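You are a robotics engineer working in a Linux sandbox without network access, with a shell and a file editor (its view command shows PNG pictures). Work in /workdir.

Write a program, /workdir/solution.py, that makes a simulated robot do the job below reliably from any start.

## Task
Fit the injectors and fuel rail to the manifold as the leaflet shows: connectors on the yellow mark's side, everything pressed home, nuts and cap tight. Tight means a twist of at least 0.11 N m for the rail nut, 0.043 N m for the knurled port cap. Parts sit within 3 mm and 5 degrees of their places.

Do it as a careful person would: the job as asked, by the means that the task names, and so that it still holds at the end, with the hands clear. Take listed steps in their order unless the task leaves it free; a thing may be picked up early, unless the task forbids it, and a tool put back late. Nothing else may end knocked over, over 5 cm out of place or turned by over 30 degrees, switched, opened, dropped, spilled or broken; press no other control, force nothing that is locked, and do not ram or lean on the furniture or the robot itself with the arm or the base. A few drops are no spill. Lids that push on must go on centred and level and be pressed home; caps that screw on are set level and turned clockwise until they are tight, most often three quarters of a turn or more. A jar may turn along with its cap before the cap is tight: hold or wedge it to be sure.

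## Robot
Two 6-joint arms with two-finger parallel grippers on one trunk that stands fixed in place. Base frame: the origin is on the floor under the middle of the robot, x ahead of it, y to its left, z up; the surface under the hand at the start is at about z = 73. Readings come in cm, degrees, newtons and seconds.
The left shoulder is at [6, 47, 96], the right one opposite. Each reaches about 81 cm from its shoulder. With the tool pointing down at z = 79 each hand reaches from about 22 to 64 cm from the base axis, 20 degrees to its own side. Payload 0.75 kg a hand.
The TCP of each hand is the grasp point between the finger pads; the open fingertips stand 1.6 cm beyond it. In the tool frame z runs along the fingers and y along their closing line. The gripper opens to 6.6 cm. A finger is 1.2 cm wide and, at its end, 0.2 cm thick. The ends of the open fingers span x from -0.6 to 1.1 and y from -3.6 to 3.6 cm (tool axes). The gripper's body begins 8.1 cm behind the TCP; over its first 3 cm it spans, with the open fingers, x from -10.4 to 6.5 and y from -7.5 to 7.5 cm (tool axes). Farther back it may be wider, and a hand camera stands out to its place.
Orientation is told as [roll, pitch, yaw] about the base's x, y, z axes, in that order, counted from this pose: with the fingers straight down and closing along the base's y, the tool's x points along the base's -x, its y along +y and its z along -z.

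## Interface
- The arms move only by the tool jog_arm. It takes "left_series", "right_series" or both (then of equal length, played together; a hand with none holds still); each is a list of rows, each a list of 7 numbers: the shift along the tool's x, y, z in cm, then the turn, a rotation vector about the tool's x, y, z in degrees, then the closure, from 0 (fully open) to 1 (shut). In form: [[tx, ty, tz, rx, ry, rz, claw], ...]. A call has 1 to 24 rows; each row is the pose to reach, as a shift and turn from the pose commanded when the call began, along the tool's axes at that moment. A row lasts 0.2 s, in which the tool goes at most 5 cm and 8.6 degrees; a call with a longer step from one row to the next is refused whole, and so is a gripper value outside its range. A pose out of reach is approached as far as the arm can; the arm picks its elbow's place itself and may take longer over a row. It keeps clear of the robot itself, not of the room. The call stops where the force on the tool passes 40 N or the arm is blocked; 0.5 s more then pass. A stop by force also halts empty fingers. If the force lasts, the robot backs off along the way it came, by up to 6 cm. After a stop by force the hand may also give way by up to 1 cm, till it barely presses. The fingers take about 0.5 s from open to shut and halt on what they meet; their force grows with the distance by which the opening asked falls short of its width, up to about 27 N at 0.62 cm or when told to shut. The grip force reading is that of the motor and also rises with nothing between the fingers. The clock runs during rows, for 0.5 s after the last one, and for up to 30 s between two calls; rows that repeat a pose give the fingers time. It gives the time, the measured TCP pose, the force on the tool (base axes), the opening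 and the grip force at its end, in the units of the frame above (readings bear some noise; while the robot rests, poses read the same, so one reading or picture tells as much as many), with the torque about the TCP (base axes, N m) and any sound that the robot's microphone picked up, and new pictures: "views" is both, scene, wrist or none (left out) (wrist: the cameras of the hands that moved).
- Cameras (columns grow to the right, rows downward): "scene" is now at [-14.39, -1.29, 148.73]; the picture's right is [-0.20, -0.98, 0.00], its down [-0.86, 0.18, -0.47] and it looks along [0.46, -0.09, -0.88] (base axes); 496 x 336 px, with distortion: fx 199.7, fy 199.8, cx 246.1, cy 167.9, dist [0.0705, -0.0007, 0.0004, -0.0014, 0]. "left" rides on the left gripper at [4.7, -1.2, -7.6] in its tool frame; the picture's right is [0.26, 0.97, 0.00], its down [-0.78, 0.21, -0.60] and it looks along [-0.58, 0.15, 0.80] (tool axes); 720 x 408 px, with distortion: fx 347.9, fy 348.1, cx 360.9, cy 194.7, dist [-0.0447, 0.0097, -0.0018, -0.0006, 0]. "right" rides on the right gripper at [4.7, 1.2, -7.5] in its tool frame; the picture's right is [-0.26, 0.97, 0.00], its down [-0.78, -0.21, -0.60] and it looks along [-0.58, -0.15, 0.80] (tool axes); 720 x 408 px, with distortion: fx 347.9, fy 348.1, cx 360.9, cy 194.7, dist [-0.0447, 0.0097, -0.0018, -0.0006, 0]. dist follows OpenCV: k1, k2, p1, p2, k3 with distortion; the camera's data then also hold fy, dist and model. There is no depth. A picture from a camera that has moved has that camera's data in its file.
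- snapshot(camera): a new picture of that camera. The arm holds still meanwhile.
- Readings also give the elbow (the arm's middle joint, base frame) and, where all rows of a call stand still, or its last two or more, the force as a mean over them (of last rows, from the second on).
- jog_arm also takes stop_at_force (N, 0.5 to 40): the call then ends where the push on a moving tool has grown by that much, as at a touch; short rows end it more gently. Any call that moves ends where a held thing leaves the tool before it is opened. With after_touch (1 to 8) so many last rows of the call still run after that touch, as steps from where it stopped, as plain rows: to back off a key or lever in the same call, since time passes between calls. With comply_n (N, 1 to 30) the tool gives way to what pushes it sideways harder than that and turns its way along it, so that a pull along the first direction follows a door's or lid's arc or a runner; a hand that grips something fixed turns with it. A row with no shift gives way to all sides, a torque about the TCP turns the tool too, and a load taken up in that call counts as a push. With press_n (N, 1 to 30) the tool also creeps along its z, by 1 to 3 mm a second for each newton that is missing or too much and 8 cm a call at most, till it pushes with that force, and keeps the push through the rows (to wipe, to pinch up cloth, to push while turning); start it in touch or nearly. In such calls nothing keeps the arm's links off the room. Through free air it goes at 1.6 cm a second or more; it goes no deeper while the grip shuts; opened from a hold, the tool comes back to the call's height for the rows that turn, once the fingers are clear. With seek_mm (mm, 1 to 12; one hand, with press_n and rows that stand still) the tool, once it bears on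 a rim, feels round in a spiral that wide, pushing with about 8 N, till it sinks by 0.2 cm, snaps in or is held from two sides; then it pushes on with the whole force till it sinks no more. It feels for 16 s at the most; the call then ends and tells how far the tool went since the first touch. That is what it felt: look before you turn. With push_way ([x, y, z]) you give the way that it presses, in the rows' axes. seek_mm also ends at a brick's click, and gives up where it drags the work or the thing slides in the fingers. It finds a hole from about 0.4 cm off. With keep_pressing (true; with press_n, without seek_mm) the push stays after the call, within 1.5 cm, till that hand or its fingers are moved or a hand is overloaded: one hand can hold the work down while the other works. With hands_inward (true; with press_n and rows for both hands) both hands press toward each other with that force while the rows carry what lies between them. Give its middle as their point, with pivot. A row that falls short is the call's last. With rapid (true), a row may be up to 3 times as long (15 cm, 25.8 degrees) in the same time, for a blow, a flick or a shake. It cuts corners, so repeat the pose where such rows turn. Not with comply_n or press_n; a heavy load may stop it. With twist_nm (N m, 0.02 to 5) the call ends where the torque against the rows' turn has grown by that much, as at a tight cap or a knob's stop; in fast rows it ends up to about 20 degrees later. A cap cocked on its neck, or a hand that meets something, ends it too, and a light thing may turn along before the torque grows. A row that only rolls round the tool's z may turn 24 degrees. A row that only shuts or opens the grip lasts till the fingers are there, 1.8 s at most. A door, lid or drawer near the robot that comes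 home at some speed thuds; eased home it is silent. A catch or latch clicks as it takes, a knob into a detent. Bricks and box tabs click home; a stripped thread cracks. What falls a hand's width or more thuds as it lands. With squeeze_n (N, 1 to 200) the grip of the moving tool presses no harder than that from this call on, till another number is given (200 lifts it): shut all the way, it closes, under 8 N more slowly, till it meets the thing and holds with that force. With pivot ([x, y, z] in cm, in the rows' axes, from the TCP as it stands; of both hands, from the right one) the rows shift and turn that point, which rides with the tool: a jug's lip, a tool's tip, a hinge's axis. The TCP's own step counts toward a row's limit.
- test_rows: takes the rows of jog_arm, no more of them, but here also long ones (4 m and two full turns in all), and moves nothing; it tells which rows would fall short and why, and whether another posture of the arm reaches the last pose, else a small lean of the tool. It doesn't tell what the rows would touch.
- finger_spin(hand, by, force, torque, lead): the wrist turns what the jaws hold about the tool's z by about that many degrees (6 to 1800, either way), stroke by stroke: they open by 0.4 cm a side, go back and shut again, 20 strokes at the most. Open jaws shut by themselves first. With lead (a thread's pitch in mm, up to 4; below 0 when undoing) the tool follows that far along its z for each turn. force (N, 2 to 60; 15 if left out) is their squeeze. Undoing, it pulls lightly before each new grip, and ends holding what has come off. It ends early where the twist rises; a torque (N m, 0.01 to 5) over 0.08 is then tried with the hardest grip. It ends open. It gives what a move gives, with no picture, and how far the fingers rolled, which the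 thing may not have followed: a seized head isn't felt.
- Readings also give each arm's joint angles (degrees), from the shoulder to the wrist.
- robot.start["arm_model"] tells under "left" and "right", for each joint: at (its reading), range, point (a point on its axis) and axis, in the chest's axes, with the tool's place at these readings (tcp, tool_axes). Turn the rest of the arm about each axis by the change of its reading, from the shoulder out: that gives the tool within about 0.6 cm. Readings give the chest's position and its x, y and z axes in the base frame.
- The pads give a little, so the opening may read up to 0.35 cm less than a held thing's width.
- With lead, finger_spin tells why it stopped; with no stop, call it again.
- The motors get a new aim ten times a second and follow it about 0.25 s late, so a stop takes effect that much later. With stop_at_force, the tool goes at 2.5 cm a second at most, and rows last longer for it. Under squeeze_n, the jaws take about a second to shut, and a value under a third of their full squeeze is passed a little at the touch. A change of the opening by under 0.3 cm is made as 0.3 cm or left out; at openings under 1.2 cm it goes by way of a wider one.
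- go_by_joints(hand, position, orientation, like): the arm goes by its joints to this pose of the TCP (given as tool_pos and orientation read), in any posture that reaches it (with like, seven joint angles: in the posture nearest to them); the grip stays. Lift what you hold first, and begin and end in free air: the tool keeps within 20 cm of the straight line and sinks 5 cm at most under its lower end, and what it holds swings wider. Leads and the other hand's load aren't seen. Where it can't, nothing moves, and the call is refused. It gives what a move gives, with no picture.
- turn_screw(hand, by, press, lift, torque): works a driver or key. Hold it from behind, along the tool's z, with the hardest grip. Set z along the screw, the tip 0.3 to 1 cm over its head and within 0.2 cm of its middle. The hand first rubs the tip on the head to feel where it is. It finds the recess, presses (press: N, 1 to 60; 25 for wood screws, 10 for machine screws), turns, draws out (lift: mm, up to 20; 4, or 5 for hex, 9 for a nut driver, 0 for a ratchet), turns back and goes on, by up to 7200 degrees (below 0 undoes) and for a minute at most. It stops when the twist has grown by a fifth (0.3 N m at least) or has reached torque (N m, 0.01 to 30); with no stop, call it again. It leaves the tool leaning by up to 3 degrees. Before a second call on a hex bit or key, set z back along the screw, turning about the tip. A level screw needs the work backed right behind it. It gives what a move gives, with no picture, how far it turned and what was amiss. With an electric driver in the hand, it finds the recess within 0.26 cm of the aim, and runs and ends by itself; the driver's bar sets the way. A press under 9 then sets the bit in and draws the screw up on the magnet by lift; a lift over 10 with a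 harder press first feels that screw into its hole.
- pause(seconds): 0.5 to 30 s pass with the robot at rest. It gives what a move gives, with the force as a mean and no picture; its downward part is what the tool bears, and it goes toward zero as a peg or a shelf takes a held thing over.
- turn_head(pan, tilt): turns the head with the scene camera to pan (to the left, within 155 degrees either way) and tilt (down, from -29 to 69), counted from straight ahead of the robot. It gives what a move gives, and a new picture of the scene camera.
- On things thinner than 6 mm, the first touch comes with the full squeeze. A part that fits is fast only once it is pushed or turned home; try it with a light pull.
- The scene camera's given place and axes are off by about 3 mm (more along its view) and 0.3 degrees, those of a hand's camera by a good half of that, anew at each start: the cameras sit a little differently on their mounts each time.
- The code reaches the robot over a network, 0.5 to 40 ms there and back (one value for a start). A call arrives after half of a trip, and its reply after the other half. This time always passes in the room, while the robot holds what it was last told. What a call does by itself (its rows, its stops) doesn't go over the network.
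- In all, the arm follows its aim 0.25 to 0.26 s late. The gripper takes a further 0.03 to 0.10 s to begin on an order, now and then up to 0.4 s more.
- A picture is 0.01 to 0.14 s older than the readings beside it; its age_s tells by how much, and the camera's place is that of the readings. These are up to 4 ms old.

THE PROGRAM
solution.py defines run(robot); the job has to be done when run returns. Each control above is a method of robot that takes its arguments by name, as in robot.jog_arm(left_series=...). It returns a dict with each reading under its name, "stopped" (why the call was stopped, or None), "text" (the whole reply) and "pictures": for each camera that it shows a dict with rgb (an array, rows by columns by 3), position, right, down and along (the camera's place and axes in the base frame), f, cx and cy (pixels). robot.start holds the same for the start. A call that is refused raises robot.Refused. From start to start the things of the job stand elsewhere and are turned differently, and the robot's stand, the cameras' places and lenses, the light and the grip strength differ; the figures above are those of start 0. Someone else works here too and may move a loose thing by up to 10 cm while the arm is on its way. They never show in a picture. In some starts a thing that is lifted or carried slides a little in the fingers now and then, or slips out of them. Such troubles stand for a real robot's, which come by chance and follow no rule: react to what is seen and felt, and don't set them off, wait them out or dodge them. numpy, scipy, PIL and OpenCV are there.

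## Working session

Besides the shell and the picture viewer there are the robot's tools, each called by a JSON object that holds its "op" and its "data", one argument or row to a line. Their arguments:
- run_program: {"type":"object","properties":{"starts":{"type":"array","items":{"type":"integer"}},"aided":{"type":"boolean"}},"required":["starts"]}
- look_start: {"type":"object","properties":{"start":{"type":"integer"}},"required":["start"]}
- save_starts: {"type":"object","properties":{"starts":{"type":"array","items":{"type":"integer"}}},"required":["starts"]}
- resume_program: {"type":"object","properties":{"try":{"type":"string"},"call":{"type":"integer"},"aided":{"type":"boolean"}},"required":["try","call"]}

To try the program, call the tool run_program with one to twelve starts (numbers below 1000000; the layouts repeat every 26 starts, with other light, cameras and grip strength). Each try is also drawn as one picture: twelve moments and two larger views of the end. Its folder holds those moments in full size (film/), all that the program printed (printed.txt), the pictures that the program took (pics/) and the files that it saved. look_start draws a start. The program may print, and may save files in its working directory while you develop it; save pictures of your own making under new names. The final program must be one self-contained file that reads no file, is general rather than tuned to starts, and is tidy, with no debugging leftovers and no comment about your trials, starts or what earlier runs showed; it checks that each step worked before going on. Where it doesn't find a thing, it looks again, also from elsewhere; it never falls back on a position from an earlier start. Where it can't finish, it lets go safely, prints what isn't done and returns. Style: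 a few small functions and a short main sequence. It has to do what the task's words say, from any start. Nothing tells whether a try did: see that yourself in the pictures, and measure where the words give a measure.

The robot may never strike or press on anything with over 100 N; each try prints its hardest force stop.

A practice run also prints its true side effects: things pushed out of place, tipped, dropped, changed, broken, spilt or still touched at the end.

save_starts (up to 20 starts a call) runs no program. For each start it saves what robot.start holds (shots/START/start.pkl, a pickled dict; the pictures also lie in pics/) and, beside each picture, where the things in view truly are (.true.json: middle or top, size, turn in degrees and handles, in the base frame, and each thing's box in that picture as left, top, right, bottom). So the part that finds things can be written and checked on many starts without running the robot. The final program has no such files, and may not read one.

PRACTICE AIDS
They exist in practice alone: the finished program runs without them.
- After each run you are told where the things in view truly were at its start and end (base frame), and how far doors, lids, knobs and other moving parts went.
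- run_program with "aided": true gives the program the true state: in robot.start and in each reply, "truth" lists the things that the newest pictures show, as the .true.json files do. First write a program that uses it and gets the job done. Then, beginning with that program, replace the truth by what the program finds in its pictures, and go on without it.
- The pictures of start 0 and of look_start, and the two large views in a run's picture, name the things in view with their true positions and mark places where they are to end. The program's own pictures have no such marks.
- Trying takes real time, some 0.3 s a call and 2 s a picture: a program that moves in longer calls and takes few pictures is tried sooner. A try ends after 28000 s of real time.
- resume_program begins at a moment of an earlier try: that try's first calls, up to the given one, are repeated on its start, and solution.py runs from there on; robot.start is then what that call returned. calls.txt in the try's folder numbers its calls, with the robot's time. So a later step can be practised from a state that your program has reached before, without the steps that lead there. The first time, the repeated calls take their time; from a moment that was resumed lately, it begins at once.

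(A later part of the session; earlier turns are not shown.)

```bash
cd /workdir; cat src/i_steps.py; cat dev/devtail.py; cat dev/go.sh dev/build.py
```

```text
# ---------------------------------------------------------------- the steps of the leaflet

@dataclass
class Step:
    kind: Kind
    seats: np.ndarray       # in the manifold's frame
    entry: float            # the height over the seat at which the part meets it
    caught: float           # the height below which it has surely found its way in
    depth: float            # the height to which it goes without force
    place: Callable
    fasten: Callable = None


RAIL_SEAT = at(0, 0, [8.8])
STEPS = (
    Step(SEAL, lifted(3.77, PORTS), 0.56, 0.75, 0.46, insert, press_seal),
    Step(INJECTOR, lifted(3.1, PORTS), 1.75, 1.05, 0.45, insert, press_injector),
    Step(SPACER, lifted(POST_TOP, STUDS), STUD_TOP - POST_TOP, 3.8, 0.3, insert),
    Step(RAIL, RAIL_SEAT, 1.65, 1.1, 0.4, insert, press_rail),
    Step(NUT, RAIL_SEAT @ lifted(RAIL_TOP, STUDS), 1.15, 1.0, 0.66, start_thread,
         partial(screw_down, pitch=0.125, torque=0.13)),
    Step(REGULATOR, RAIL_SEAT @ at(0, -RAIL_END, RAIL_TOP), 1.3, 0.85, 0.5, insert, snap_in),
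    Step(CAP, RAIL_SEAT @ at(0, RAIL_END, 3.7), 1.0, 0.8, 0.3, start_thread,
         partial(screw_down, pitch=0.1, torque=0.05)),
)


def recover(bench, step, seat):
    """After trouble: empty the hand, and find out what became of the part."""
    free_hand(bench)
    if bench.work:
        bench.work.setbacks += 1
        if apart(bench.work.pose[:2, 3], seat[:2, 3]) < 2:
            with suppress(Trouble):
                check_seat(bench, step, bench.work, seat)


def fit(bench, step, seat):
    """Put a part on its seat, unless it is there already, and fasten it."""
    if not (bench.work and bench.work.fitted):
        bench.sounds.clear()
        step.place(bench, step, seat)
    if step.fasten:
        step.fasten(bench, step, bench.work, seat)
    check_seat(bench, step, bench.work, seat)
    bench.work.pose = seat
    note("DONE", step.kind.name, tell(bench.work))


def clear_the_way(bench, step, seat):
    """Move those parts for a late step that the fitted rail would put out of reach."""
    rail = Thing(RAIL, bench.manifold.pose @ RAIL_SEAT[0], True)
    for thing in bench.all(step.kind):
        if thing is bench.work or is_cramped(bench.arms, thing, rail):
            bench.work = thing
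            thing = bench.work = bench.seek(step.kind, thing.middle)
        if is_cramped(bench.arms, thing, rail):
            move = plan(bench, thing, seat, by_table=True)
            pick_up(bench, thing, move)
            lay(move.arm, move.target)


def persist(bench, action, step, seat):
    """Carry out an action, picking up again after trouble; tells whether it worked."""
    bench.work = None
    for attempt in range(7):
        try:
            if attempt:
                recover(bench, step, seat)
            action(bench, step, seat)
            return True
        except (Trouble, bench.robot.Refused) as trouble:
            print(f"Trouble: {trouble}")
            note("TROUBLE", trouble)
    return False


def assemble(bench):
    bench.survey()
    for step in STEPS[4:]:
        persist(bench, clear_the_way, step, bench.manifold.pose @ step.seats[0])
    for step in STEPS:
        for seat in sorted(bench.manifold.pose @ step.seats, key=lambda T: abs(T[1, 3])):
            if not persist(bench, fit, step, seat):
                return
            yield step.kind.name


def leave(bench):
    """Put down what is still held, and take the hand away."""
    for _ in range(3):
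        with suppress(Trouble, bench.robot.Refused):
            free_hand(bench)
            return bench.busy.park()


def run(robot):
    bench, undone = Bench(robot), [step.kind.name for step in STEPS for _ in step.seats]
    try:
        for name in assemble(bench):
            undone.remove(name)
    except (Trouble, robot.Refused) as trouble:
        print(f"Trouble: {trouble}")
    if bench.busy:
        leave(bench)
    print("Not fitted: " + ", ".join(undone) if undone else "All parts are fitted.")


import pickle, time, traceback, os, json
np.set_printoptions(precision=2, suppress=True, linewidth=200)
cv2.setNumThreads(1)
CALLS, CROPS, TRUTH, STATE = [0], [], [], dict(pages=0)
NOTES, OUT = open('notes.txt', 'w'), open('out.pkl', 'wb')
def note(*a):
    a = [round(float(x), 2) if isinstance(x, (float, np.floating)) else x for x in a]
    NOTES.write(' '.join(map(str, [f"[{CALLS[0]}]", *a])) + '\n'); NOTES.flush()
class Spy:
    def __init__(s, robot): s._r = robot; s.start = robot.start; s.Refused = robot.Refused
    def __getattr__(s, name):
        f = getattr(s._r, name)
        def call(**kw):
            try: rep = f(**kw)
            finally: CALLS[0] += 1
            extra = [l for l in rep['text'].split('\n') if not l.startswith(('left_', 'right_', 'chest', 'head', 'clock', 'truth', 'taken')) and 'joints allow' not in l and 'stops so far' not in l]
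            pickle.dump(('log', (CALLS[0], name, kw, {k: v for k, v in rep.items() if k not in ('pictures', 'text') and (k != 'truth' or name == 'snapshot')}, extra)), OUT)
            if (extra or rep.get('stopped')) and 'torque grew' not in str(rep.get('stopped')): note('   !', name, ' | '.join(extra).replace('the commanded pose is now the measured one', '')[:300])
            if 'truth' in rep: TRUTH[:] = rep['truth']
            if CALLS[0] > STATE.get('limit', 2600): raise SystemError('call limit')
            return rep
        return call
def tell(thing):
    c = carry(thing.pose, thing.shape.corners); c = (c.min(0) + c.max(0)) / 2
    ts = [t for t in TRUTH if t['name'].endswith(thing.kind.name)]
    if not ts: return ''
    t = min(ts, key=lambda t: apart(t['centre'], c))
    return f"| true {t['centre'][:2]} z {t['foot_top_z']} tilt {t['tilt']} yaw {t['yaw']:.0f} mine-true {(c - t['centre']).round(1)}"
def peek(arm, thing):
    if not TRUTH: return ''
    arm.snap(); return tell(thing)
def feel(arm, start, home):
    r = arm.reply; D = arm.pose @ inv(start)
    return f"({yaw_of(D):.0f} w{arm.width:.2f} M{np.array(r[arm.side + '_wrist_torque'])[2]:.2f} d{apart(carry(D, home[:3, 3])[:2], home[:2, 3]):.2f}{'*' if r['stopped'] else ''})"
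def crop(v, P, cm, items, label, size=200):
    u = v.project(np.array(P, float)[None])[0]; scale = size / 2 / (cm * v.focus[0] / apart(P, v.eye))
    M = np.array([[scale, 0, size / 2 - scale * u[0]], [0, scale, size / 2 - scale * u[1]]])
    im = cv2.warpAffine(v.rgb, M, (size, size), flags=cv2.INTER_CUBIC)
    for shape, T, blockers in items:
        for p in v.outline(shape, T, blockers)[1]:
            cv2.circle(im, tuple((16 * (M @ np.r_[p, 1])).astype(int)), 8, (255, 0, 255), -1, cv2.LINE_AA, 4)
    cv2.putText(im, f'{CALLS[0]} {label}', (2, 11), 0, 0.4, (255, 255, 0), 1, cv2.LINE_AA)
    return im
def keep_crop(view, thing, label):
    CROPS.append(crop(view, thing.middle, min(0.6 * thing.kind.size + 0.8, 9), [(thing.shape, thing.pose, ())], label))
    if len(CROPS) == 45: flush_crops()
def flush_crops():
    if CROPS:
        ims = CROPS + [0 * CROPS[0]] * (-len(CROPS) % 9)
        cv2.imwrite(f"fits{STATE['pages']}.jpg", np.vstack([np.hstack(ims[i:i + 9]) for i in range(0, len(ims), 9)])[..., ::-1], [1, 90])
        STATE['pages'] += 1; CROPS.clear()
_sense_grip = sense_grip
def sense_grip(arm, view):
    r = _sense_grip(arm, view); keep_crop(view, arm.held, 'hand'); return r
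_snap = Arm.snap
def snap(self):
    v = _snap(self)
    d = {k: x for k, x in v.__dict__.items() if k not in ('smooth', 'colours')}
    d.update(call=CALLS[0], tool=self.pose, mount=self.mount, width=self.width, side=self.side, grip=self.grip, held=self.held and self.held.kind.name,
             things=[(t.kind.name, t.pose, t.fitted) for t in self.things], truth=list(TRUTH))
    d['rgb'] = cv2.imencode('.jpg', d['rgb'][..., ::-1], [cv2.IMWRITE_JPEG_QUALITY, 93, cv2.IMWRITE_JPEG_SAMPLING_FACTOR, cv2.IMWRITE_JPEG_SAMPLING_FACTOR_444])[1]; d['free'] = cv2.imencode('.png', d['free'])[1]
    pickle.dump(('view', d), OUT); OUT.flush()
    return v
Arm.snap = snap
KINDS = {k.name: k for k in LOOSE + (MANIFOLD, LEAFLET, base_plate().kind)}
def checkpoint(b, label, **extra):
    things = b.things + [b.work] * (b.work is not None and b.work not in b.things)
    st = dict(call=CALLS[0], things=[dict(t.__dict__, kind=t.kind.name) for t in things], n=len(b.things), busy=b.busy and b.busy.side, extra=extra, sounds=b.sounds, table=b.table,
              work=b.work and things.index(b.work), random=RANDOM.bit_generator.state, count=STATE['count'],
              arms=[dict({k: v for k, v in a.__dict__.items() if k not in ('robot', 'things', 'held', 'reply', 'sounds', 'camera')}, held=a.held and b.things.index(a.held)) for a in b.arms])
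    pickle.dump(st, open(f'ck_{CALLS[0]}.pkl', 'wb')); note('CHECKPOINT', label, 'cpu', round(time.process_time()))
def restore(b, robot):
    st = pickle.load(open(open('/workdir/dev/resume.txt').read().strip(), 'rb')); CALLS[0] = st['call']
    b.robot = robot; b.table = st.get('table', st['things'][1]['pose'][:2, 3] + np.array([(-21, -59), (45, 59)])); things = []; b.sounds = st['sounds']; RANDOM.bit_generator.state = st['random']
    for d in st['things']:
        t = Thing(KINDS[d['kind']], d['pose']); t.__dict__.update(d, kind=t.kind); things.append(t)
    b.arms, b.things, b.work = [], things[:st['n']], st['work'] and things[st['work']]
    for d in st['arms']:
        a = Arm.__new__(Arm); a.__dict__.update(d); a.robot, a.things, a.sounds = robot, b.things, b.sounds
        a.held = d['held'] and b.things[d['held']]; a.read(robot.start); b.arms.append(a)
        a.camera = View(robot._r.snapshot(camera=a.side)['pictures'][a.side]); CALLS[0] += 1; a.camera.pose = a.mount; a.camera.free = a.camera.without(finger_hulls(WIDE), EYE)
    b.busy = next((a for a in b.arms if a.side == st['busy']), None)
    STATE.update(skip=st['count'], work=b.work, trouble=st['extra'].get('trouble'))
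_persist, _recover, _run = persist, recover, run
def recover(b, step, seat):
    checkpoint(b, 'trouble', trouble=True); _recover(b, step, seat)
def persist(b, action, step, seat):
    STATE['count'] = STATE.get('count', 0) + 1
    if STATE['count'] < STATE.get('skip', 0): return True
    if STATE['count'] >= STATE.get('skip', 0) + STATE.get('steps', 99): raise SystemError('enough')
    def act(b, step, seat):
        if STATE.pop('trouble', None): b.work = STATE['work']; raise Trouble('resumed')
        action(b, step, seat)
    if not STATE.get('trouble') and (action is fit or STATE['count'] == 1): checkpoint(b, 'before ' + step.kind.name)
    return _persist(b, act, step, seat)
def run(robot):
    robot = Spy(robot)
    try:
        if robot.start['clock'] > 0:
            Bench.__init__, Bench.survey = restore, lambda b: None
        _run(robot)
    except Exception:
        note(traceback.format_exc()[-1500:]); print(traceback.format_exc()[-300:])
    flush_crops(); OUT.flush()
    note('cpu', time.process_time())
#!/bin/bash
# go.sh [run call [steps]]
cd /workdir; python3 dev/build.py dev/devtail.py
if [ -n "$3" ]; then echo "STATE['steps']=$3" >> solution.py; fi
python3 -m py_compile solution.py; python3 dev/lint.py
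if [ -n "$1" ]; then ls /workdir/runs/$1*/ck_$2.pkl | tee dev/resume.txt; fi
import glob,sys
src=''.join(open(f).read() for f in sorted(glob.glob('/workdir/src/[a-y]_*.py')))
for f in sys.argv[1:]: src+=open(f).read()
open('/workdir/solution.py','w').write(src)
```

```bash
cd /workdir; cat dev/t92.py | head -50; ls runs | tail -25; python3 dev/t92.py 036 2>&1 | cut -c1-220 | head -70
```

```text
exec(open('/workdir/dev/show.py').read().split("if __name")[0])
import re,os
for d in sorted(glob.glob(f'runs/{sys.argv[1]}_*')):
    run=os.path.basename(d);L=open(d+'/notes.txt').read().split('\n')
    LG={c:(name,kw,rep) for c,name,kw,rep,ex in logs(run)}
    things,arms=load_ck(sorted(glob.glob(f'{d}/ck_*'),key=lambda f:int(re.search(r'ck_(\d+)',f)[1]))[0])
    ys=[]
    for l in L:
        w=l.split()
        if len(w)<3: continue
        if w[1:3]==['plan','stroke']: side,p,c0=w[3],w[5],int(w[0][1:-1])
        if 'check seat inj' in l: ys.append(float(re.search(r'(\S+) \|',l)[1]))
        if w[1]=='push': c1=int(w[0][1:-1])
        if 'DONE inj' in l and (abs(ys[-1])>1.8 or len(sys.argv)>2):
            A=arms[side=='right'];A.sounds=[];row=[];T0=None
            for c in range(c0,c1+4):
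                if LG[c][0]!='jog_arm' or side+'_series' not in LG[c][1]: continue
                shut=lambda c:LG[c][0]=='jog_arm' and LG[c][1].get(side+'_series',[[0]*7])[-1][6]==1
                if T0 is None and not shut(c+1): continue
                A.read(dict(LG[c][2],text=''))
                if T0 is None: T0=A.pose
                D=A.pose@inv(T0);tip=carry(T0,(PAD_X,0,1.2));sh=(carry(D,tip)-tip)@T0[:3,:3]
                row.append(f"{yaw_of(D):.1f}({sh[0]:.2f} {sh[1]:.2f} {sh[2]:.2f} w{A.width:.2f})")
            print(run[4:],c1,side,p,ys[-2:],*row)
032_start8
032_start9
033_start3
033_start7
034_start10
034_start11
034_start14
034_start17
034_start20
034_start5
034_start8
034_start9
035_start14
036_start27
036_start28
036_start29
036_start32
036_start33
036_start38
036_start41
036_start42
036_start45
036_start47
036_start49
036_start52
start29 648 right 0.0 [-2.69, -7.25] 0.0(0.00 0.00 0.00 w2.25) -0.1(-0.00 -0.03 0.03 w1.19) 2.3(0.03 -0.06 0.03 w1.17) 2.7(-0.01 0.02 0.10 w1.15) 2.7(0.00 0.02 0.12 w1.15) 2.8(-0.01 0.18 0.26 w1.14) 2.8(0.01 0.21 0.25 w1
start52 561 right 22.5 [-0.36, -2.76] -0.0(-0.00 -0.00 -0.00 w2.23) 0.0(-0.00 -0.05 0.09 w1.22) -0.1(0.01 -0.03 0.11 w1.22) 0.1(0.01 -0.03 0.12 w1.22) 0.0(-0.09 0.06 0.20 w1.22) 0.0(-0.08 0.05 0.22 w1.22) 0.1(-0.24 -0.07
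start52 871 right 0.0 [-0.9, -5.09] 0.0(-0.00 0.00 -0.00 w2.23) -0.4(0.02 0.00 0.12 w1.08) -0.4(0.01 0.11 0.17 w1.10) -0.5(-0.02 0.10 0.20 w1.10) -0.5(-0.02 0.10 0.20 w1.10) -0.6(-0.01 0.02 0.29 w1.15) -0.6(-0.01 0.04 0.
```

```bash
cd /workdir; cat dev/show.py; cat dev/n.sh; cat dev/ed.py; nproc; free -g
```

```text
exec(open('/workdir/dev/lib.py').read())
def records(d):
    f=open(f'/workdir/runs/{d}/out.pkl','rb')
    while True:
        try: yield pickle.load(f)
        except Exception: return
def toview(k):
    v=View.__new__(View);v.__dict__.update(k);v.rgb=cv2.imdecode(k['rgb'],1)[...,::-1].copy();v.free=cv2.imdecode(k['free'],0);return v
def kept(d,calls=None): return [toview(k) for t,k in records(d) if t=='view' and (calls is None or k['call'] in calls)]
def logs(d): return [k for t,k in records(d) if t=='log']
KINDS={k.name:k for k in LOOSE+(MANIFOLD,LEAFLET,base_plate().kind)}
def things_of(v): return [Thing(KINDS[n],T,f) for n,T,f in v.things]
def load_ck(path):
    st=pickle.load(open(path,'rb'));things=[]
    for d in st['things']:
        t=Thing(KINDS[d['kind']],d['pose']);t.__dict__.update(d,kind=t.kind);things.append(t)
    arms=[]
    for d in st['arms']:
        a=Arm.__new__(Arm);a.__dict__.update(d);a.things=things;a.held=d['held'] and things[d['held']];arms.append(a)
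    return things,arms
if __name__=='__main__':
    want=[]
    for a in sys.argv[2:]:
        if a.isdigit(): want.append(int(a))
        elif a[0].isdigit(): x,y=a.split('-');want+=range(int(x),int(y)+1)
    full='full' in sys.argv
    ims=[]
    for v in kept(sys.argv[1],want):
            cx=400 if v.side=='left' else 320
            im=v.rgb
            if 'model' in sys.argv: im=draw(v,[(t.shape,t.pose) for t in things_of(v)[3:] if apart(t.middle,v.eye)<35],1)
            im=(im if full else cv2.resize(im[20:260,cx-140:cx+140],None,fx=1.15,fy=1.15,interpolation=cv2.INTER_CUBIC)).copy()
            cv2.putText(im,str(v.call),(2,14),0,0.5,(255,255,0),1,cv2.LINE_AA);ims.append(im)
    n=2 if full else 5
    ims+=[0*ims[0]]*(-len(ims)%n if len(ims)>n else 0)
    cv2.imwrite('v/o.jpg',np.vstack([np.hstack(ims[i:i+n]) for i in range(0,len(ims),n)])[...,::-1],[1,88])
#!/bin/bash
# n.sh run from to [pattern]
awk -v a=$2 -v b=$3 '{c=substr($1,2)+0; if(c>=a&&c<=b) print}' /workdir/runs/$1/notes.txt | grep -v "] settle\|] manifold" | grep -E "${4:-.}" | cut -c1-210
import glob
def sub(old,new,count=1):
    hits=[f for f in glob.glob('/workdir/src/*.py') if old in open(f).read()]
    assert len(hits)==1,(old[:70],hits)
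    s=open(hits[0]).read();assert count==0 or s.count(old)==count,(old[:70],s.count(old))
    open(hits[0],'w').write(s.replace(old,new))
def func(start,new):
    """replace the def/class that begins with this text"""
    hits=[f for f in glob.glob('/workdir/src/*.py') if start in open(f).read()]
    assert len(hits)==1,(start,hits)
    L=open(hits[0]).read().split('\n');i=next(k for k,l in enumerate(L) if start in l)
    ind=len(L[i])-len(L[i].lstrip());j=i+1
    while j<len(L) and (not L[j].strip() or len(L[j])-len(L[j].lstrip())>ind): j+=1
    while not L[j-1].strip(): j-=1
    if not new.strip():
        while j<len(L) and not L[j].strip(): j+=1
    open(hits[0],'w').write('\n'.join(L[:i]+(new.strip('\n').split('\n') if new.strip() else [])+L[j:]))
2
               total        used        free      shared  buff/cache   available
Mem:               3           0           3           0           0           3
Swap:              0           0           0
```

```bash
cd /workdir; for b in 034 036; do python3 dev/t92.py $b all 2>&1 | cut -c1-50; done; python3 dev/t92.py 034 | cut -c1-900;  python3 dev/t92.py 036 | cut -c1-900
```

```text
start10 540 right 22.5 [-2.59, 1.93] 0.0(-0.00 -0.
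start10 658 left 7.5 [-1.59, 4.2] -0.0(-0.00 0.00 
start10 757 right 0.0 [-1.49, -2.55] 0.0(0.00 -0.0
start10 867 right 0.0 [1.61, 0.15] 0.0(-0.00 -0.00
start11 574 left 22.5 [-1.64, -1.07] 0.0(-0.00 -0.
start11 676 right 0.0 [0.76, -2.23] 0.0(0.00 0.00 
start11 770 right 7.5 [4.97, -0.47] 0.0(-0.00 0.00
start11 865 right 7.5 [0.35, -0.06] 0.0(-0.00 -0.0
start14 558 left 7.5 [3.68, -0.97] -0.0(-0.00 0.00
start14 659 right 0.0 [0.55, 4.0] 0.0(0.00 -0.00 0
start14 765 left 0.0 [1.1, -0.35] -0.0(-0.00 0.00 
start14 840 left 0.0 [-2.01, -0.05] -0.0(-0.00 0.0
start17 465 right 15.0 [-0.77, 0.33] 0.0(0.00 -0.0
start17 569 right 0.0 [2.8, -0.77] -0.0(0.00 0.00 
start17 667 left 0.0 [0.86, 1.42] -0.0(0.00 0.00 -
start17 751 right 7.5 [0.44, -0.44] -0.0(0.00 -0.0
start20 539 right 7.5 [1.07, 0.51] 0.0(0.00 -0.00 
start20 638 right 0.0 [-2.92, -1.09] -0.0(-0.00 0.
start20 777 right 7.5 [-1.62, 0.66] 0.0(0.00 0.00 
start20 893 right 7.5 [-1.73, -4.71] -0.0(-0.00 0.
start5 509 right 30.0 [0.74, 1.42] -0.0(-0.00 -0.0
start5 616 left 30.0 [-0.01, -0.15] 0.0(0.00 0.00 
start5 707 right 15.0 [1.07, 0.58] 0.0(0.00 0.00 0
start5 782 left 15.0 [-1.9, -0.55] -0.0(-0.00 0.00
start8 530 right 0.0 [-0.24, -0.08] -0.0(-0.00 0.0
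start8 623 right 7.5 [0.83, 0.92] -0.0(-0.00 -0.00
start8 713 right 7.5 [-0.91, -0.52] 0.0(0.00 -0.00
start8 804 right 7.5 [-0.72, -0.25] 0.0(-0.00 -0.0
start9 567 left 45.0 [2.04, 1.53] -0.0(-0.00 0.00 
start9 654 right 30.0 [4.1, -0.61] 0.0(-0.00 0.00 
start9 758 right 15.0 [0.07, -2.18] 0.0(-0.00 -0.0
start9 865 right 0.0 [-2.03, 4.34] -0.0(0.00 -0.00
start27 514 right 15.0 [1.13, 0.04] 0.0(-0.00 0.00
start27 614 left 15.0 [-1.1, -0.29] -0.0(0.00 0.00
start27 745 right 0.0 [-3.13, -0.25] -0.0(0.00 -0.
start27 857 left 0.0 [-5.12, 0.15] 0.0(-0.00 0.00 
start29 565 right 7.5 [0.65, 0.58] -0.0(0.00 0.00 
start29 648 right 0.0 [-2.69, -7.25] 0.0(0.00 0.00
start29 785 right 7.5 [-1.4, -0.74] -0.0(-0.00 -0.
start29 891 right 7.5 [0.77, 0.62] -0.0(0.00 0.00 
start33 500 right 15.0 [-0.31, -0.74] 0.0(-0.00 0.
start33 578 right 0.0 [-0.32, 0.97] -0.0(0.00 -0.0
start33 690 right 0.0 [2.69, -0.2] 0.0(-0.00 0.00 
start33 782 right 7.5 [0.49, -0.81] 0.0(0.00 -0.00
start38 530 right 0.0 [1.17, -0.4] 0.0(-0.00 0.00 
start38 658 right 7.5 [4.19, 0.27] 0.0(-0.00 -0.00
start38 766 right 7.5 [2.74, -0.73] 0.0(0.00 -0.00
start38 843 right 7.5 [-0.08, -0.78] 0.0(-0.00 0.0
start41 550 right 30.0 [-3.07, -0.03] 0.0(-0.00 -0
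start41 663 left 30.0 [-0.33, -0.21] 0.0(0.00 0.00
start41 757 right 22.5 [0.69, -1.07] 0.0(-0.00 -0.
start41 865 left 22.5 [0.57, 1.31] -0.0(-0.00 0.00
start45 576 right 30.0 [0.8, 0.82] -0.0(-0.00 0.00
start45 652 right 7.5 [-5.68, -1.1] -0.0(-0.00 -0.
start45 754 right 0.0 [-3.47, -0.3] -0.0(0.00 0.00
start47 620 left 15.0 [0.19, 0.17] 0.0(0.00 0.00 0
start47 702 right 7.5 [1.31, -0.7] -0.0(-0.00 0.00
start47 809 right 0.0 [-5.11, -1.56] 0.0(0.00 0.00
start47 911 right 0.0 [2.68, -1.42] 0.0(0.00 -0.00
start49 519 left 15.0 [0.18, -0.31] 0.0(0.00 0.00 
start52 561 right 22.5 [-0.36, -2.76] -0.0(-0.00 -
start52 676 left 7.5 [-0.52, -0.78] -0.0(0.00 0.00
start52 755 right 0.0 [1.03, -1.17] 0.0(0.00 0.00 
start52 871 right 0.0 [-0.9, -5.09] 0.0(-0.00 0.00
start10 540 right 22.5 [-2.59, 1.93] 0.0(-0.00 -0.00 -0.00 w2.29) -0.1(0.01 0.05 -0.06 w1.22) 2.3(0.04 0.12 -0.06 w1.22) 2.6(0.04 0.13 -0.04 w1.22) 2.5(0.01 0.14 -0.00 w1.22) 2.6(-0.01 0.12 -0.00 w1.22) 2.8(-0.29 0.09 0.04 w1.22) 2.9(-0.30 0.08 0.01 w1.22) 2.5(-0.10 0.21 0.01 w2.32) 2.9(0.99 0.14 -2.59 w2.32)
start10 658 left 7.5 [-1.59, 4.2] -0.0(-0.00 0.00 -0.00 w2.29) 0.0(0.02 -0.04 0.03 w1.22) 1.5(0.04 -0.06 0.06 w1.22) 1.7(0.06 -0.05 0.08 w1.22) 1.7(0.10 -0.03 0.06 w1.22) 1.7(0.09 -0.03 0.07 w1.22) 1.6(-0.05 -0.05 0.31 w1.22) 1.7(-0.13 -0.05 0.75 w1.12) 1.2(-0.12 -0.01 0.74 w1.12) 1.7(0.09 -0.01 0.50 w2.32) 1.8(0.52 -0.07 -2.45 w2.32)
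start10 757 right 0.0 [-1.49, -2.55] 0.0(0.00 -0.00 -0.00 w2.25) -0.0(-0.01 -0.09 0.09 w1.22) 1.4(-0.01 -0.09 0.08 w1.22) 1.7(0.02 -0.07 0.11 w1.22) 1.7(-0.02 -0.09 0.13 w1.22) 1.7(0.04 -0.16 0.16 w1.22) 1.6(-0.03 0.01 0.45 w1.22) 1.6(-0.03 0.03 0.45 w1.22) 1.6(-0.03 0.05 0.62 w2.32) 1.6(-0.06 0.00 -2.33 w2.32)
start11 676 right 0.0 [0.76, -2.23] 0.0(0.00 0.00 0.00 w2.21) -0.1(0.00 0.11 0.15 w1.22) 0.0(-0.03 0.10 0.19 w1.22) -0.1(-0.01 0.08 0.20 w1.22) 0.0(-0.03 0.11 0.23 w1.22) -0.1(0.07 -0.01 0.54 w1.09) -0.2(0.04 0.01 0.52 w1.09) -0.1(0.01 0.11 0.50 w2.31) -0.1(0.21 0.21 -2.32 w2.31)
start14 659 right 0.0 [0.55, 4.0] 0.0(0.00 -0.00 0.00 w2.29) -0.0(-0.01 0.05 0.03 w1.22) -0.0(-0.04 0.05 0.04 w1.22) -0.0(-0.07 0.06 0.06 w1.22) -0.0(-0.05 0.06 0.14 w1.22) -0.4(0.01 0.01 0.48 w1.11) 0.0(-0.06 0.20 0.50 w2.29) 0.2(0.16 0.27 -2.07 w2.29) 20.7(0.76 2.36 -7.60 w6.59)
start20 893 right 7.5 [-1.73, -4.71] -0.0(-0.00 0.00 -0.00 w2.27) -0.0(0.01 0.01 0.01 w1.23) 1.7(0.03 0.01 0.03 w1.23) 2.1(0.02 0.04 0.07 w1.23) 2.1(-0.04 0.18 0.16 w1.23) 2.1(-0.05 0.19 0.16 w1.23) 2.1(-0.05 0.19 0.16 w2.33) 2.1(0.34 0.39 -2.87 w2.33)
start9 758 right 15.0 [0.07, -2.18] 0.0(-0.00 -0.00 0.00 w2.21) -0.0(0.10 -0.05 0.13 w1.21) 0.1(0.06 -0.02 0.17 w1.21) 0.1(0.07 -0.03 0.19 w1.21) 0.2(0.10 -0.00 0.20 w1.21) -0.0(0.23 -0.04 0.39 w1.21) -0.0(0.16 -0.04 0.37 w1.19) -0.0(0.14 -0.06 0.40 w2.29) -0.1(-0.42 -0.08 -2.15 w2.29)
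start9 865 right 0.0 [-2.03, 4.34] -0.0(0.00 -0.00 0.00 w2.21) -0.1(-0.06 -0.02 0.04 w1.21) 1.8(-0.05 -0.03 0.04 w1.21) 2.0(-0.05 -0.05 0.07 w1.21) 2.0(-0.09 -0.02 0.09 w1.21) 2.0(-0.13 0.00 0.11 w1.21) 1.9(-0.17 0.09 0.66 w1.08) 1.7(-0.12 0.02 0.61 w1.06) 2.1(-0.23 0.11 0.61 w2.27) 2.1(-0.34 0.22 -2.14 w2.27)
start29 648 right 0.0 [-2.69, -7.25] 0.0(0.00 0.00 0.00 w2.25) -0.1(-0.00 -0.03 0.03 w1.19) 2.3(0.03 -0.06 0.03 w1.17) 2.7(-0.01 0.02 0.10 w1.15) 2.7(0.00 0.02 0.12 w1.15) 2.8(-0.01 0.18 0.26 w1.14) 2.8(0.01 0.21 0.25 w1.14) 2.8(-0.01 0.22 0.25 w2.34) 2.8(0.18 0.06 -2.71 w2.34)
start52 561 right 22.5 [-0.36, -2.76] -0.0(-0.00 -0.00 -0.00 w2.23) 0.0(-0.00 -0.05 0.09 w1.22) -0.1(0.01 -0.03 0.11 w1.22) 0.1(0.01 -0.03 0.12 w1.22) 0.0(-0.09 0.06 0.20 w1.22) 0.0(-0.08 0.05 0.22 w1.22) 0.1(-0.24 -0.07 0.42 w2.32) 0.3(0.88 -0.13 -2.21 w2.32)
start52 871 right 0.0 [-0.9, -5.09] 0.0(-0.00 0.00 -0.00 w2.23) -0.4(0.02 0.00 0.12 w1.08) -0.4(0.01 0.11 0.17 w1.10) -0.5(-0.02 0.10 0.20 w1.10) -0.5(-0.02 0.10 0.20 w1.10) -0.6(-0.01 0.02 0.29 w1.15) -0.6(-0.01 0.04 0.29 w1.15) -0.3(-0.00 0.09 0.28 w2.14) -0.3(-0.03 0.13 -2.80 w2.14)
```

```bash
cd /workdir; dev/n.sh 036_start29 590 660; dev/n.sh 036_start49 690 790
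```

```text
[592] shut 1.23 24.5 [ 0.05 -0.05  0.01] [ 0.03 -0.1   0.15]
[595] in hand 0.96 [ 0.01 -0.01  0.03] [ 0.58 -0.01 -0.18]
[595]    in hand 89 | true [42.2, 24.0] z [76.2, 78.0] tilt 90 yaw 137 mine-true [-0.7  1.  -0. ]
[599] in hand 0.65 [-0.03 -0.01 -0.02] [ 0.07 -0.23 -0.05]
[599]    in hand 1 | true [42.2, -10.2] z [80.4, 87.5] tilt 1 yaw 150 mine-true [0.5 0.6 0. ]
[604] in hand 0.65 [ 0.  0. -0.] [-0.01 -0.02  0.  ]
[604]    in hand 0 | true [42.1, -10.3] z [78.9, 85.9] tilt 1 yaw 151 mine-true [ 0.5  0.7 -0. ]
[610] UNSETTLED [0.16 0.17 0.2  0.15 0.17]
[613] in hand 0.7 [-0.01  0.01 -0.02] [ 0.46  1.61 -0.28]
[613]    in hand 2 | true [42.0, -10.0] z [76.8, 83.9] tilt 2 yaw 151 mine-true [0.4 0.6 0. ]
[613] lowered [-0.    0.14  0.78] [-0.8 -0.5  3.9]
[616] plan stroke right 0.11 0.0 8
[626] to turn 0.35
[634] check seat injector True 2 0.82 0.71 [-0.01 -0.02  0.19] 0 -2.69 | true [40.5, -11.0] z [76.2, 83.2] tilt 0 yaw -93 mine-true [0.4 0.6 0.1]
[634] plan stroke right 0.01 0.0 1
[643] UNSETTLED [0.18 0.19 0.2  0.14 0.21]
[645] to turn 0.29
[648]    ! jog_arm heard: snap
[648] push 2.0 [ 5. 11. 16.] [0.07 0.09 0.23] [-0.09  0.22] [ 4.1  5.7 17.9]
[657] check seat injector True 2 0.81 0.66 [-0.01  0.04  0.03] 0 -7.25 | true [40.5, -10.9] z [76.1, 83.1] tilt 0 yaw -97 mine-true [0.4 0.6 0. ]
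[657] DONE injector | true [40.5, -10.9] z [76.1, 83.1] tilt 0 yaw -97 mine-true [ 0.4  0.4 -0. ]
[657] CHECKPOINT before injector cpu 89
[692] check seat injector True 2 0.87 0.65 [-0.01  0.04  0.09] 0 -102.42 | true [46.7, -3.0] z [76.1, 83.1] tilt 0 yaw 168 mine-true [ 0.  -0.3  0.1]
[692] plan stroke right 0.1 22.5 7
[702] to turn 1.07
[711] check seat injector True 2 0.87 0.62 [0.01 0.04 0.1 ] 0 -101.84 | true [46.7, -3.0] z [76.1, 83.1] tilt 0 yaw 168 mine-true [ 0.  -0.3  0.1]
[711] plan stroke right 0.1 22.5 7
[720] to turn 1.07
[729] check seat injector True 2 0.86 0.65 [0.01 0.03 0.1 ] 0 -101.96 | true [46.7, -3.0] z [76.1, 83.1] tilt 0 yaw 168 mine-true [ 0.  -0.3  0.1]
[729] plan stroke right 0.1 22.5 7
[739] to turn 1.11
[748] check seat injector True 2 0.87 0.65 [0.01 0.04 0.06] 0 -101.75 | true [46.7, -3.0] z [76.1, 83.1] tilt 0 yaw 168 mine-true [ 0.  -0.3  0.1]
[748] plan stroke right 0.1 22.5 7
[759] to turn 1.07
[759] TROUBLE the injector does not turn to the yellow mark's side
[759] CHECKPOINT trouble cpu 97
[768] check seat injector True 2 0.87 0.63 [-0.03  0.04  0.11] 0 -102.73 | true [46.7, -3.0] z [76.1, 83.1] tilt 0 yaw 168 mine-true [-0.  -0.3  0.1]
[768] plan stroke right 0.1 22.5 7
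[780] to turn 0.97
[789] check seat injector True 2 0.85 0.66 [-0.01  0.05  0.08] 0 -102.54 | true [46.7, -3.0] z [76.1, 83.1] tilt 0 yaw 168 mine-true [ 0.  -0.3  0.1]
[789] plan stroke right 0.1 22.5 7
```

```bash
cd /workdir; dev/n.sh 036_start45 355 480; cat dev/t87.py | head -30
```

```text
[357] check seat seal True 2 0.91 0.73 [-0.04 -0.07 -0.01] 0 0.0 | true [46.5, -14.1] z [76.8, 77.9] tilt 0 yaw 153 mine-true [0.7 0.3 0. ]
[357] DONE seal | true [46.5, -14.1] z [76.8, 77.9] tilt 0 yaw 153 mine-true [0.8 0.4 0. ]
[357] CHECKPOINT before seal cpu 66
[364] inspect seal [0.58] [37.19 34.53 72.99] 0.29 | true [36.5, 34.2] z [73.0, 74.1] tilt 0 yaw 65 mine-true [0.7 0.3 0. ]
[364] plan seal left relay cost 0.0 4.55 pitch 22.5 top False hold w1.85s0
[367] hover 0.68 0.93 [-0.09  0.09 -0.18] [ 0.49  0.66 -0.  ]
[370] hover 0.66 0.94 [-0.02  0.04 -0.02] [ 0.54  0.36 -0.01]
[374] shut 1.71 2.0 [ 0.11 -0.26  0.07] [-0.11 -0.29 -0.14]
[377] in hand 0.92 [ 0.19  0.02 -0.11] [0.21 2.09 0.08]
[377]    in hand 2 | true [36.7, 34.2] z [76.1, 77.3] tilt 0 yaw 66 mine-true [ 0.6  0.6 -0.3]
[380] in hand 0.87 [ 0.07  0.03 -0.08] [-0.26  1.08  0.45]
[380]    in hand 2 | true [38.7, 0.4] z [75.7, 76.9] tilt 2 yaw -89 mine-true [ 1.1 -0.1 -0.3]
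[393] inspect seal [0.54] [39.53  0.65 72.97] 0.04 | true [38.8, 0.4] z [73.0, 74.1] tilt 0 yaw -90 mine-true [0.7 0.3 0. ]
[393] plan seal right direct cost 0.0 1.55 pitch 22.5 top True hold w1.85s0
[398] hover 0.68 0.83 [ 0.03  0.06 -0.01] [ 0.54 -0.58 -0.  ]
[401] hover 0.67 0.85 [-0.01 -0.01  0.06] [0.56 0.16 0.01]
[407] shut 1.71 3.1 [ 0.07 -0.07  0.03] [ 0.34  0.31 -0.19]
[410] in hand 0.93 [-0.02  0.   -0.09] [-0.05 -1.73 -0.01]
[410]    in hand 1 | true [38.7, 0.5] z [76.0, 77.1] tilt 0 yaw -90 mine-true [ 0.8  0.2 -0. ]
[414] in hand 0.69 [-0.11  0.05 -0.07] [-0.76  3.65  0.19]
[414]    in hand 5 | true [46.3, -22.1] z [80.0, 81.5] tilt 11 yaw 19 mine-true [0.8 0.4 0.1]
[418] in hand 0.72 [ 0.08 -0.03 -0.24] [-0.14  5.21  0.06]
[418]    in hand 5 | true [46.4, -22.0] z [78.0, 79.3] tilt 6 yaw 19 mine-true [ 0.8  0.3 -0.2]
[424]    ! jog_arm stopped in row 4 (right hand): the held thing left the tool; 
[424] TROUBLE the seal slipped from the fingers
[424] CHECKPOINT trouble cpu 70
[433] check seat seal True 2 0.8 0.44 [0.08 0.23 0.35] 22 -35.47 | true [46.5, -22.0] z [76.3, 79.0] tilt 85 yaw 48 mine-true [ 0.8  0.3 -0.1]
[436] before press | true [46.5, -22.0] z [76.3, 79.0] tilt 85 yaw 48 mine-true [ 0.8  0.3 -0.4]
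[445] push 6.0 [ 8. 14. 19. 22.] [0.16 0.19 0.24 0.27] [0.03 0.01] [ 3.2  0.4 28.1]
[446] pressed 0.37 tilt 7.85
[447] TROUBLE the seal is not down on its seat
[447] CHECKPOINT trouble cpu 71
[454] check seat seal True 2 0.83 0.44 [-0.19 -0.09  0.48] 16 136.93 | true [46.5, -22.0] z [76.4, 79.0] tilt 90 yaw 54 mine-true [0.7 0.3 0.1]
[457] before press | true [46.5, -22.0] z [76.4, 79.0] tilt 90 yaw 54 mine-true [ 0.8  0.3 -0.4]
[470] push 6.0 [ 0. 10. 15. 17. 22.] [0.76 1.06 1.06 1.07 1.06] [-0.15 -0.36] [ 2.5 -0.1 28.3]
[471] pressed -0.49 tilt 16.24
[478] check seat seal True 2 0.83 0.42 [-0.17  0.19  0.28] 24 23.53 | true [46.5, -22.0] z [76.4, 79.0] tilt 103 yaw 117 mine-true [ 0.8  0.3 -0.2]
[478] DONE seal | true [46.5, -22.0] z [76.4, 79.0] tilt 103 yaw 117 mine-true [ 0.8  0.3 -0.4]
[478] CHECKPOINT before injector cpu 72
exec(open('/workdir/dev/show.py').read().split("if __name")[0])
import re,os
# seal history at the ports
for d in sorted(glob.glob(f'runs/{sys.argv[1]}_*')):
    run=os.path.basename(d);L=open(d+'/notes.txt').read().split('\n')
    T={c:rep['truth'] for c,name,kw,rep,ex in logs(run) if 'truth' in rep}
    F={c:rep for c,name,kw,rep,ex in logs(run)}
    kind=None;ev=[]
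    for l in L:
        w=l.split()
        if len(w)<3 or not w[0].startswith('['): continue
        try:c=int(w[0][1:-1])
        except: continue
        if w[1]=='plan' and w[2]!='stroke': kind=w[2];pl=' '.join(w[3:4]+w[8:10])
        if kind=='seal' and w[1] in('lowered','pressed','push'): ev.append((c,w[1],' '.join(w[2:])))
        if w[1]=='DONE' and w[2]=='seal':
            xy=eval(re.search(r'true (\[.*?\])',l)[1])
            def st(c):
                ts=[t for t in T[c] if 'seal' in t['name'] and apart(t['centre'][:2],xy)<1.5 and t['centre'][2]<79]
                return (round(ts[0]['centre'][2]-77.35,2),ts[0]['tilt']) if ts else None
            seq=[];c0=min(e[0] for e in ev)
            for cc in sorted(T):
                if cc>=c0:
                    s=st(cc)
                    if s and (not seq or seq[-1][1]!=s): seq.append((cc,s))
            print(run[4:],pl,[(e[0],e[1][:3]) for e in ev if e[1]!='push'],' '.join(f'{c}:{z}/{t}' for c,(z,t) in seq[:9]))
            ev=[]
```

```bash
cd /workdir; python3 dev/show.py 036_start45 385-470 ; 
```

```text
(no output)
```

View /workdir/v/o.jpg

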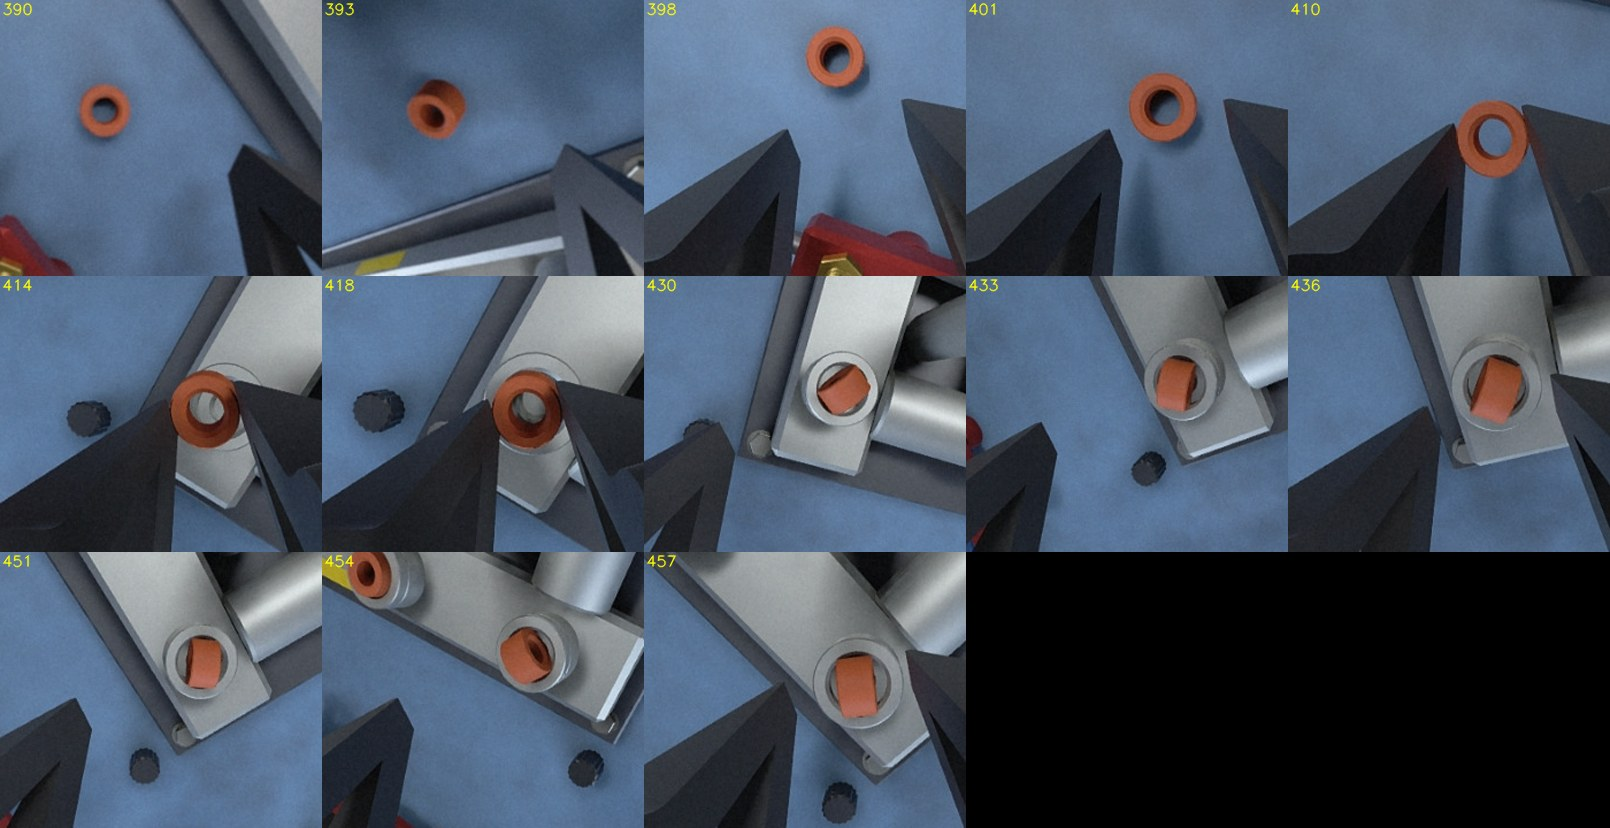

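```bash
cd /workdir; cat > dev/t94.py <<'E'
import glob,re,sys,os
import numpy as np
for d in sorted(glob.glob('runs/03[46]_*') if len(sys.argv)<2 else glob.glob(f'runs/{sys.argv[1]}_*')):
    out=[];kind=None;acc=[]
    def fl():
        if acc: out.append(f"{kind[:3]}{sum(acc):+.2f}")
    for l in open(d+'/notes.txt'):
        w=l.split()
        if len(w)<3: continue
        if w[1]=='plan' and w[2]!='stroke': fl();kind=w[2];acc=[]
        m=re.match(r'\[\d+\] (in hand|SLID) \S+ \[(.*?)\]',l)
        if m: acc.append(float(m[2].split()[2]))
        if w[1]=='lowered' and acc: acc.pop()
        if 'TROUBLE' in l and 'slipped' in l: fl();acc=[];out.append('SLIP')
    fl();print(os.path.basename(d),' '.join(out))
E
python3 dev/t94.py; grep -h "check seat seal" runs/03[46]*/notes.txt | awk '{print $8}' | sort -n | tr '\n' ' '
```

```text
034_start10 sea-0.24 sea-0.24 sea-0.18 sea-0.23 sea-0.26 inj-0.17 inj-0.19 inj-0.26 inj-0.17 spa+0.15 spa-0.08 rai+0.02 nut-0.41 SLIP nut-0.04 reg-0.07 reg-0.01 cap+0.03
034_start11 sea-0.13 sea-0.09 sea-0.21 sea-0.10 sea-0.26 inj+0.20 inj-0.05 inj+0.17 inj+0.01 inj-0.06 inj+0.05 inj+0.03 spa-0.10 spa-0.03 rai+0.02
034_start14 sea-0.31 sea-0.17 sea-0.15 sea-0.15 inj-0.01 inj+0.01 inj-0.10 inj+0.08 inj-0.05 inj-0.06 spa-0.13 spa-0.18 rai-0.03 SLIP rai+0.08 SLIP rai-0.12
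034_start17 sea-0.14 sea-0.24 sea-0.06 sea-0.12 inj-0.22 inj+0.05 inj-0.04 inj-0.04 inj-0.03 inj+0.00 spa+0.15 spa-0.07 rai-0.02 nut+0.06 nut-0.03 reg-0.08 cap-0.01
034_start20 sea-0.27 sea-0.26 sea-0.19 sea-0.20 sea-0.26 sea-0.43 inj-0.03 inj+0.00 inj+0.11 SLIP inj+0.12 inj-0.13 inj-0.03 spa-0.12 spa-0.10 rai-0.05 nut+0.07 nut-0.10 reg-0.03 reg+0.08 SLIP reg+0.03 reg-0.07 cap+0.13
034_start5 sea-0.23 sea-0.29 sea-0.30 sea-0.08 sea-0.18 inj-0.00 inj+0.13 inj-0.08 inj+0.12 inj-0.07 inj-0.10 spa+0.03 spa+0.12 spa-0.06 rai+0.03 nut+0.06 SLIP nut+0.08 nut+0.11 nut+0.10 reg+0.02 reg-0.01 cap+0.12 cap-0.02
034_start8 sea-0.17 sea-0.02 sea-0.24 sea-0.16 sea-0.15 sea-0.44 inj+0.00 inj-0.05 inj-0.19 inj+0.17 inj-0.04 spa-0.09 spa+0.06 rai+0.04 nut+0.01 nut+0.05 reg+0.02 reg-0.05 cap+0.00
034_start9 sea-0.13 sea-0.03 sea-0.08 sea-0.03 sea-0.10 sea-0.14 inj-0.06 inj-0.03 inj+0.08 inj-0.02 inj+0.16 inj-0.46 spa+0.04 spa-0.05 rai-0.01 rai+0.02 nut-0.13 nut+0.13 reg+0.04 reg-0.09 cap-0.03 cap+0.08
036_start27 sea-0.05 sea-0.14 sea-0.27 sea-0.28 inj-0.38 SLIP inj-0.46 inj-0.06 inj+0.00 inj-0.11 inj+0.11 inj+0.06 spa-0.16 spa-0.06 rai-0.06 rai+0.00 nut-0.06 nut+0.06 nut+0.09 reg-0.03 reg-0.45 cap-0.01 cap+0.15
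036_start28 
036_start29 sea-0.16 sea-0.14 sea-0.27 sea-0.17 sea-0.23 inj-0.05 inj+0.01 inj+0.09 inj-0.07 inj+0.12 inj-0.08 spa-0.10 spa-0.06 rai-0.08 SLIP rai-0.37 rai+0.05 SLIP rai+0.03 rai-0.04 nut+0.10 nut-0.06 reg+0.22 reg+0.03 cap-0.03
036_start32 
036_start33 sea-0.07 sea-0.17 sea-0.05 sea-0.13 sea-0.13 inj+0.00 inj-0.01 inj-0.02 inj+0.00 inj+0.00
036_start38 sea-0.14 sea-0.12 sea-0.12 sea-0.39 sea-0.12 sea-0.14 inj-0.10 inj-0.05 SLIP inj-0.05 inj-0.19 inj-0.08 spa-0.05 spa-0.08 rai-0.02 SLIP rai+0.02 SLIP
036_start41 sea-0.09 sea-0.13 sea-0.04 sea-0.20 sea-0.19 inj+0.05 inj-0.10 inj-0.03 inj-0.06 inj-0.07 spa+0.07 spa-0.07 spa-0.01 rai+0.06 nut+0.08
036_start42 sea-0.17
036_start45 sea-0.09 sea-0.08 sea-0.23 sea-0.15 sea-0.19 sea-0.40 SLIP inj-0.09 inj+0.02 inj+0.07 inj-0.02 inj+0.31 inj-0.12 inj-0.07
036_start47 reg-0.02 sea-0.03 sea-0.12 sea-0.28 sea-0.25 sea-0.09 sea-0.24 inj+0.10 inj-0.03 inj-0.03 inj+0.06 inj-0.07 inj-0.02 inj+0.04
036_start49 sea-0.11 sea-0.09 sea-0.25 sea-0.25 inj+0.02 SLIP inj-0.11 inj-0.38
036_start52 sea-0.22 sea-0.19 sea-0.22 sea-0.04 sea-0.25 inj+0.11 inj-0.11 inj-0.16 inj-0.11 inj+0.03 inj-0.21 spa-0.05 spa-0.14 rai+0.10 nut+0.10 nut+0.12 reg+0.08 reg+0.00 SLIP reg-0.18 cap+0.15
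0.42 0.44 0.44 0.6 0.61 0.63 0.63 0.64 0.64 0.65 0.66 0.67 0.67 0.67 0.67 0.67 0.67 0.68 0.68 0.68 0.68 0.68 0.68 0.68 0.69 0.69 0.69 0.69 0.69 0.69 0.69 0.69 0.7 0.7 0.7 0.7 0.7 0.7 0.7 0.7 0.7 0.71 0.71 0.71 0.71 0.71 0.71 0.71 0.71 0.71 0.71 0.71 0.71 0.71 0.71 0.72 0.72 0.72 0.72 0.72 0.72 0.72 0.73 0.73 0.73 0.73 0.73 0.73 0.73 0.73 0.73 
```

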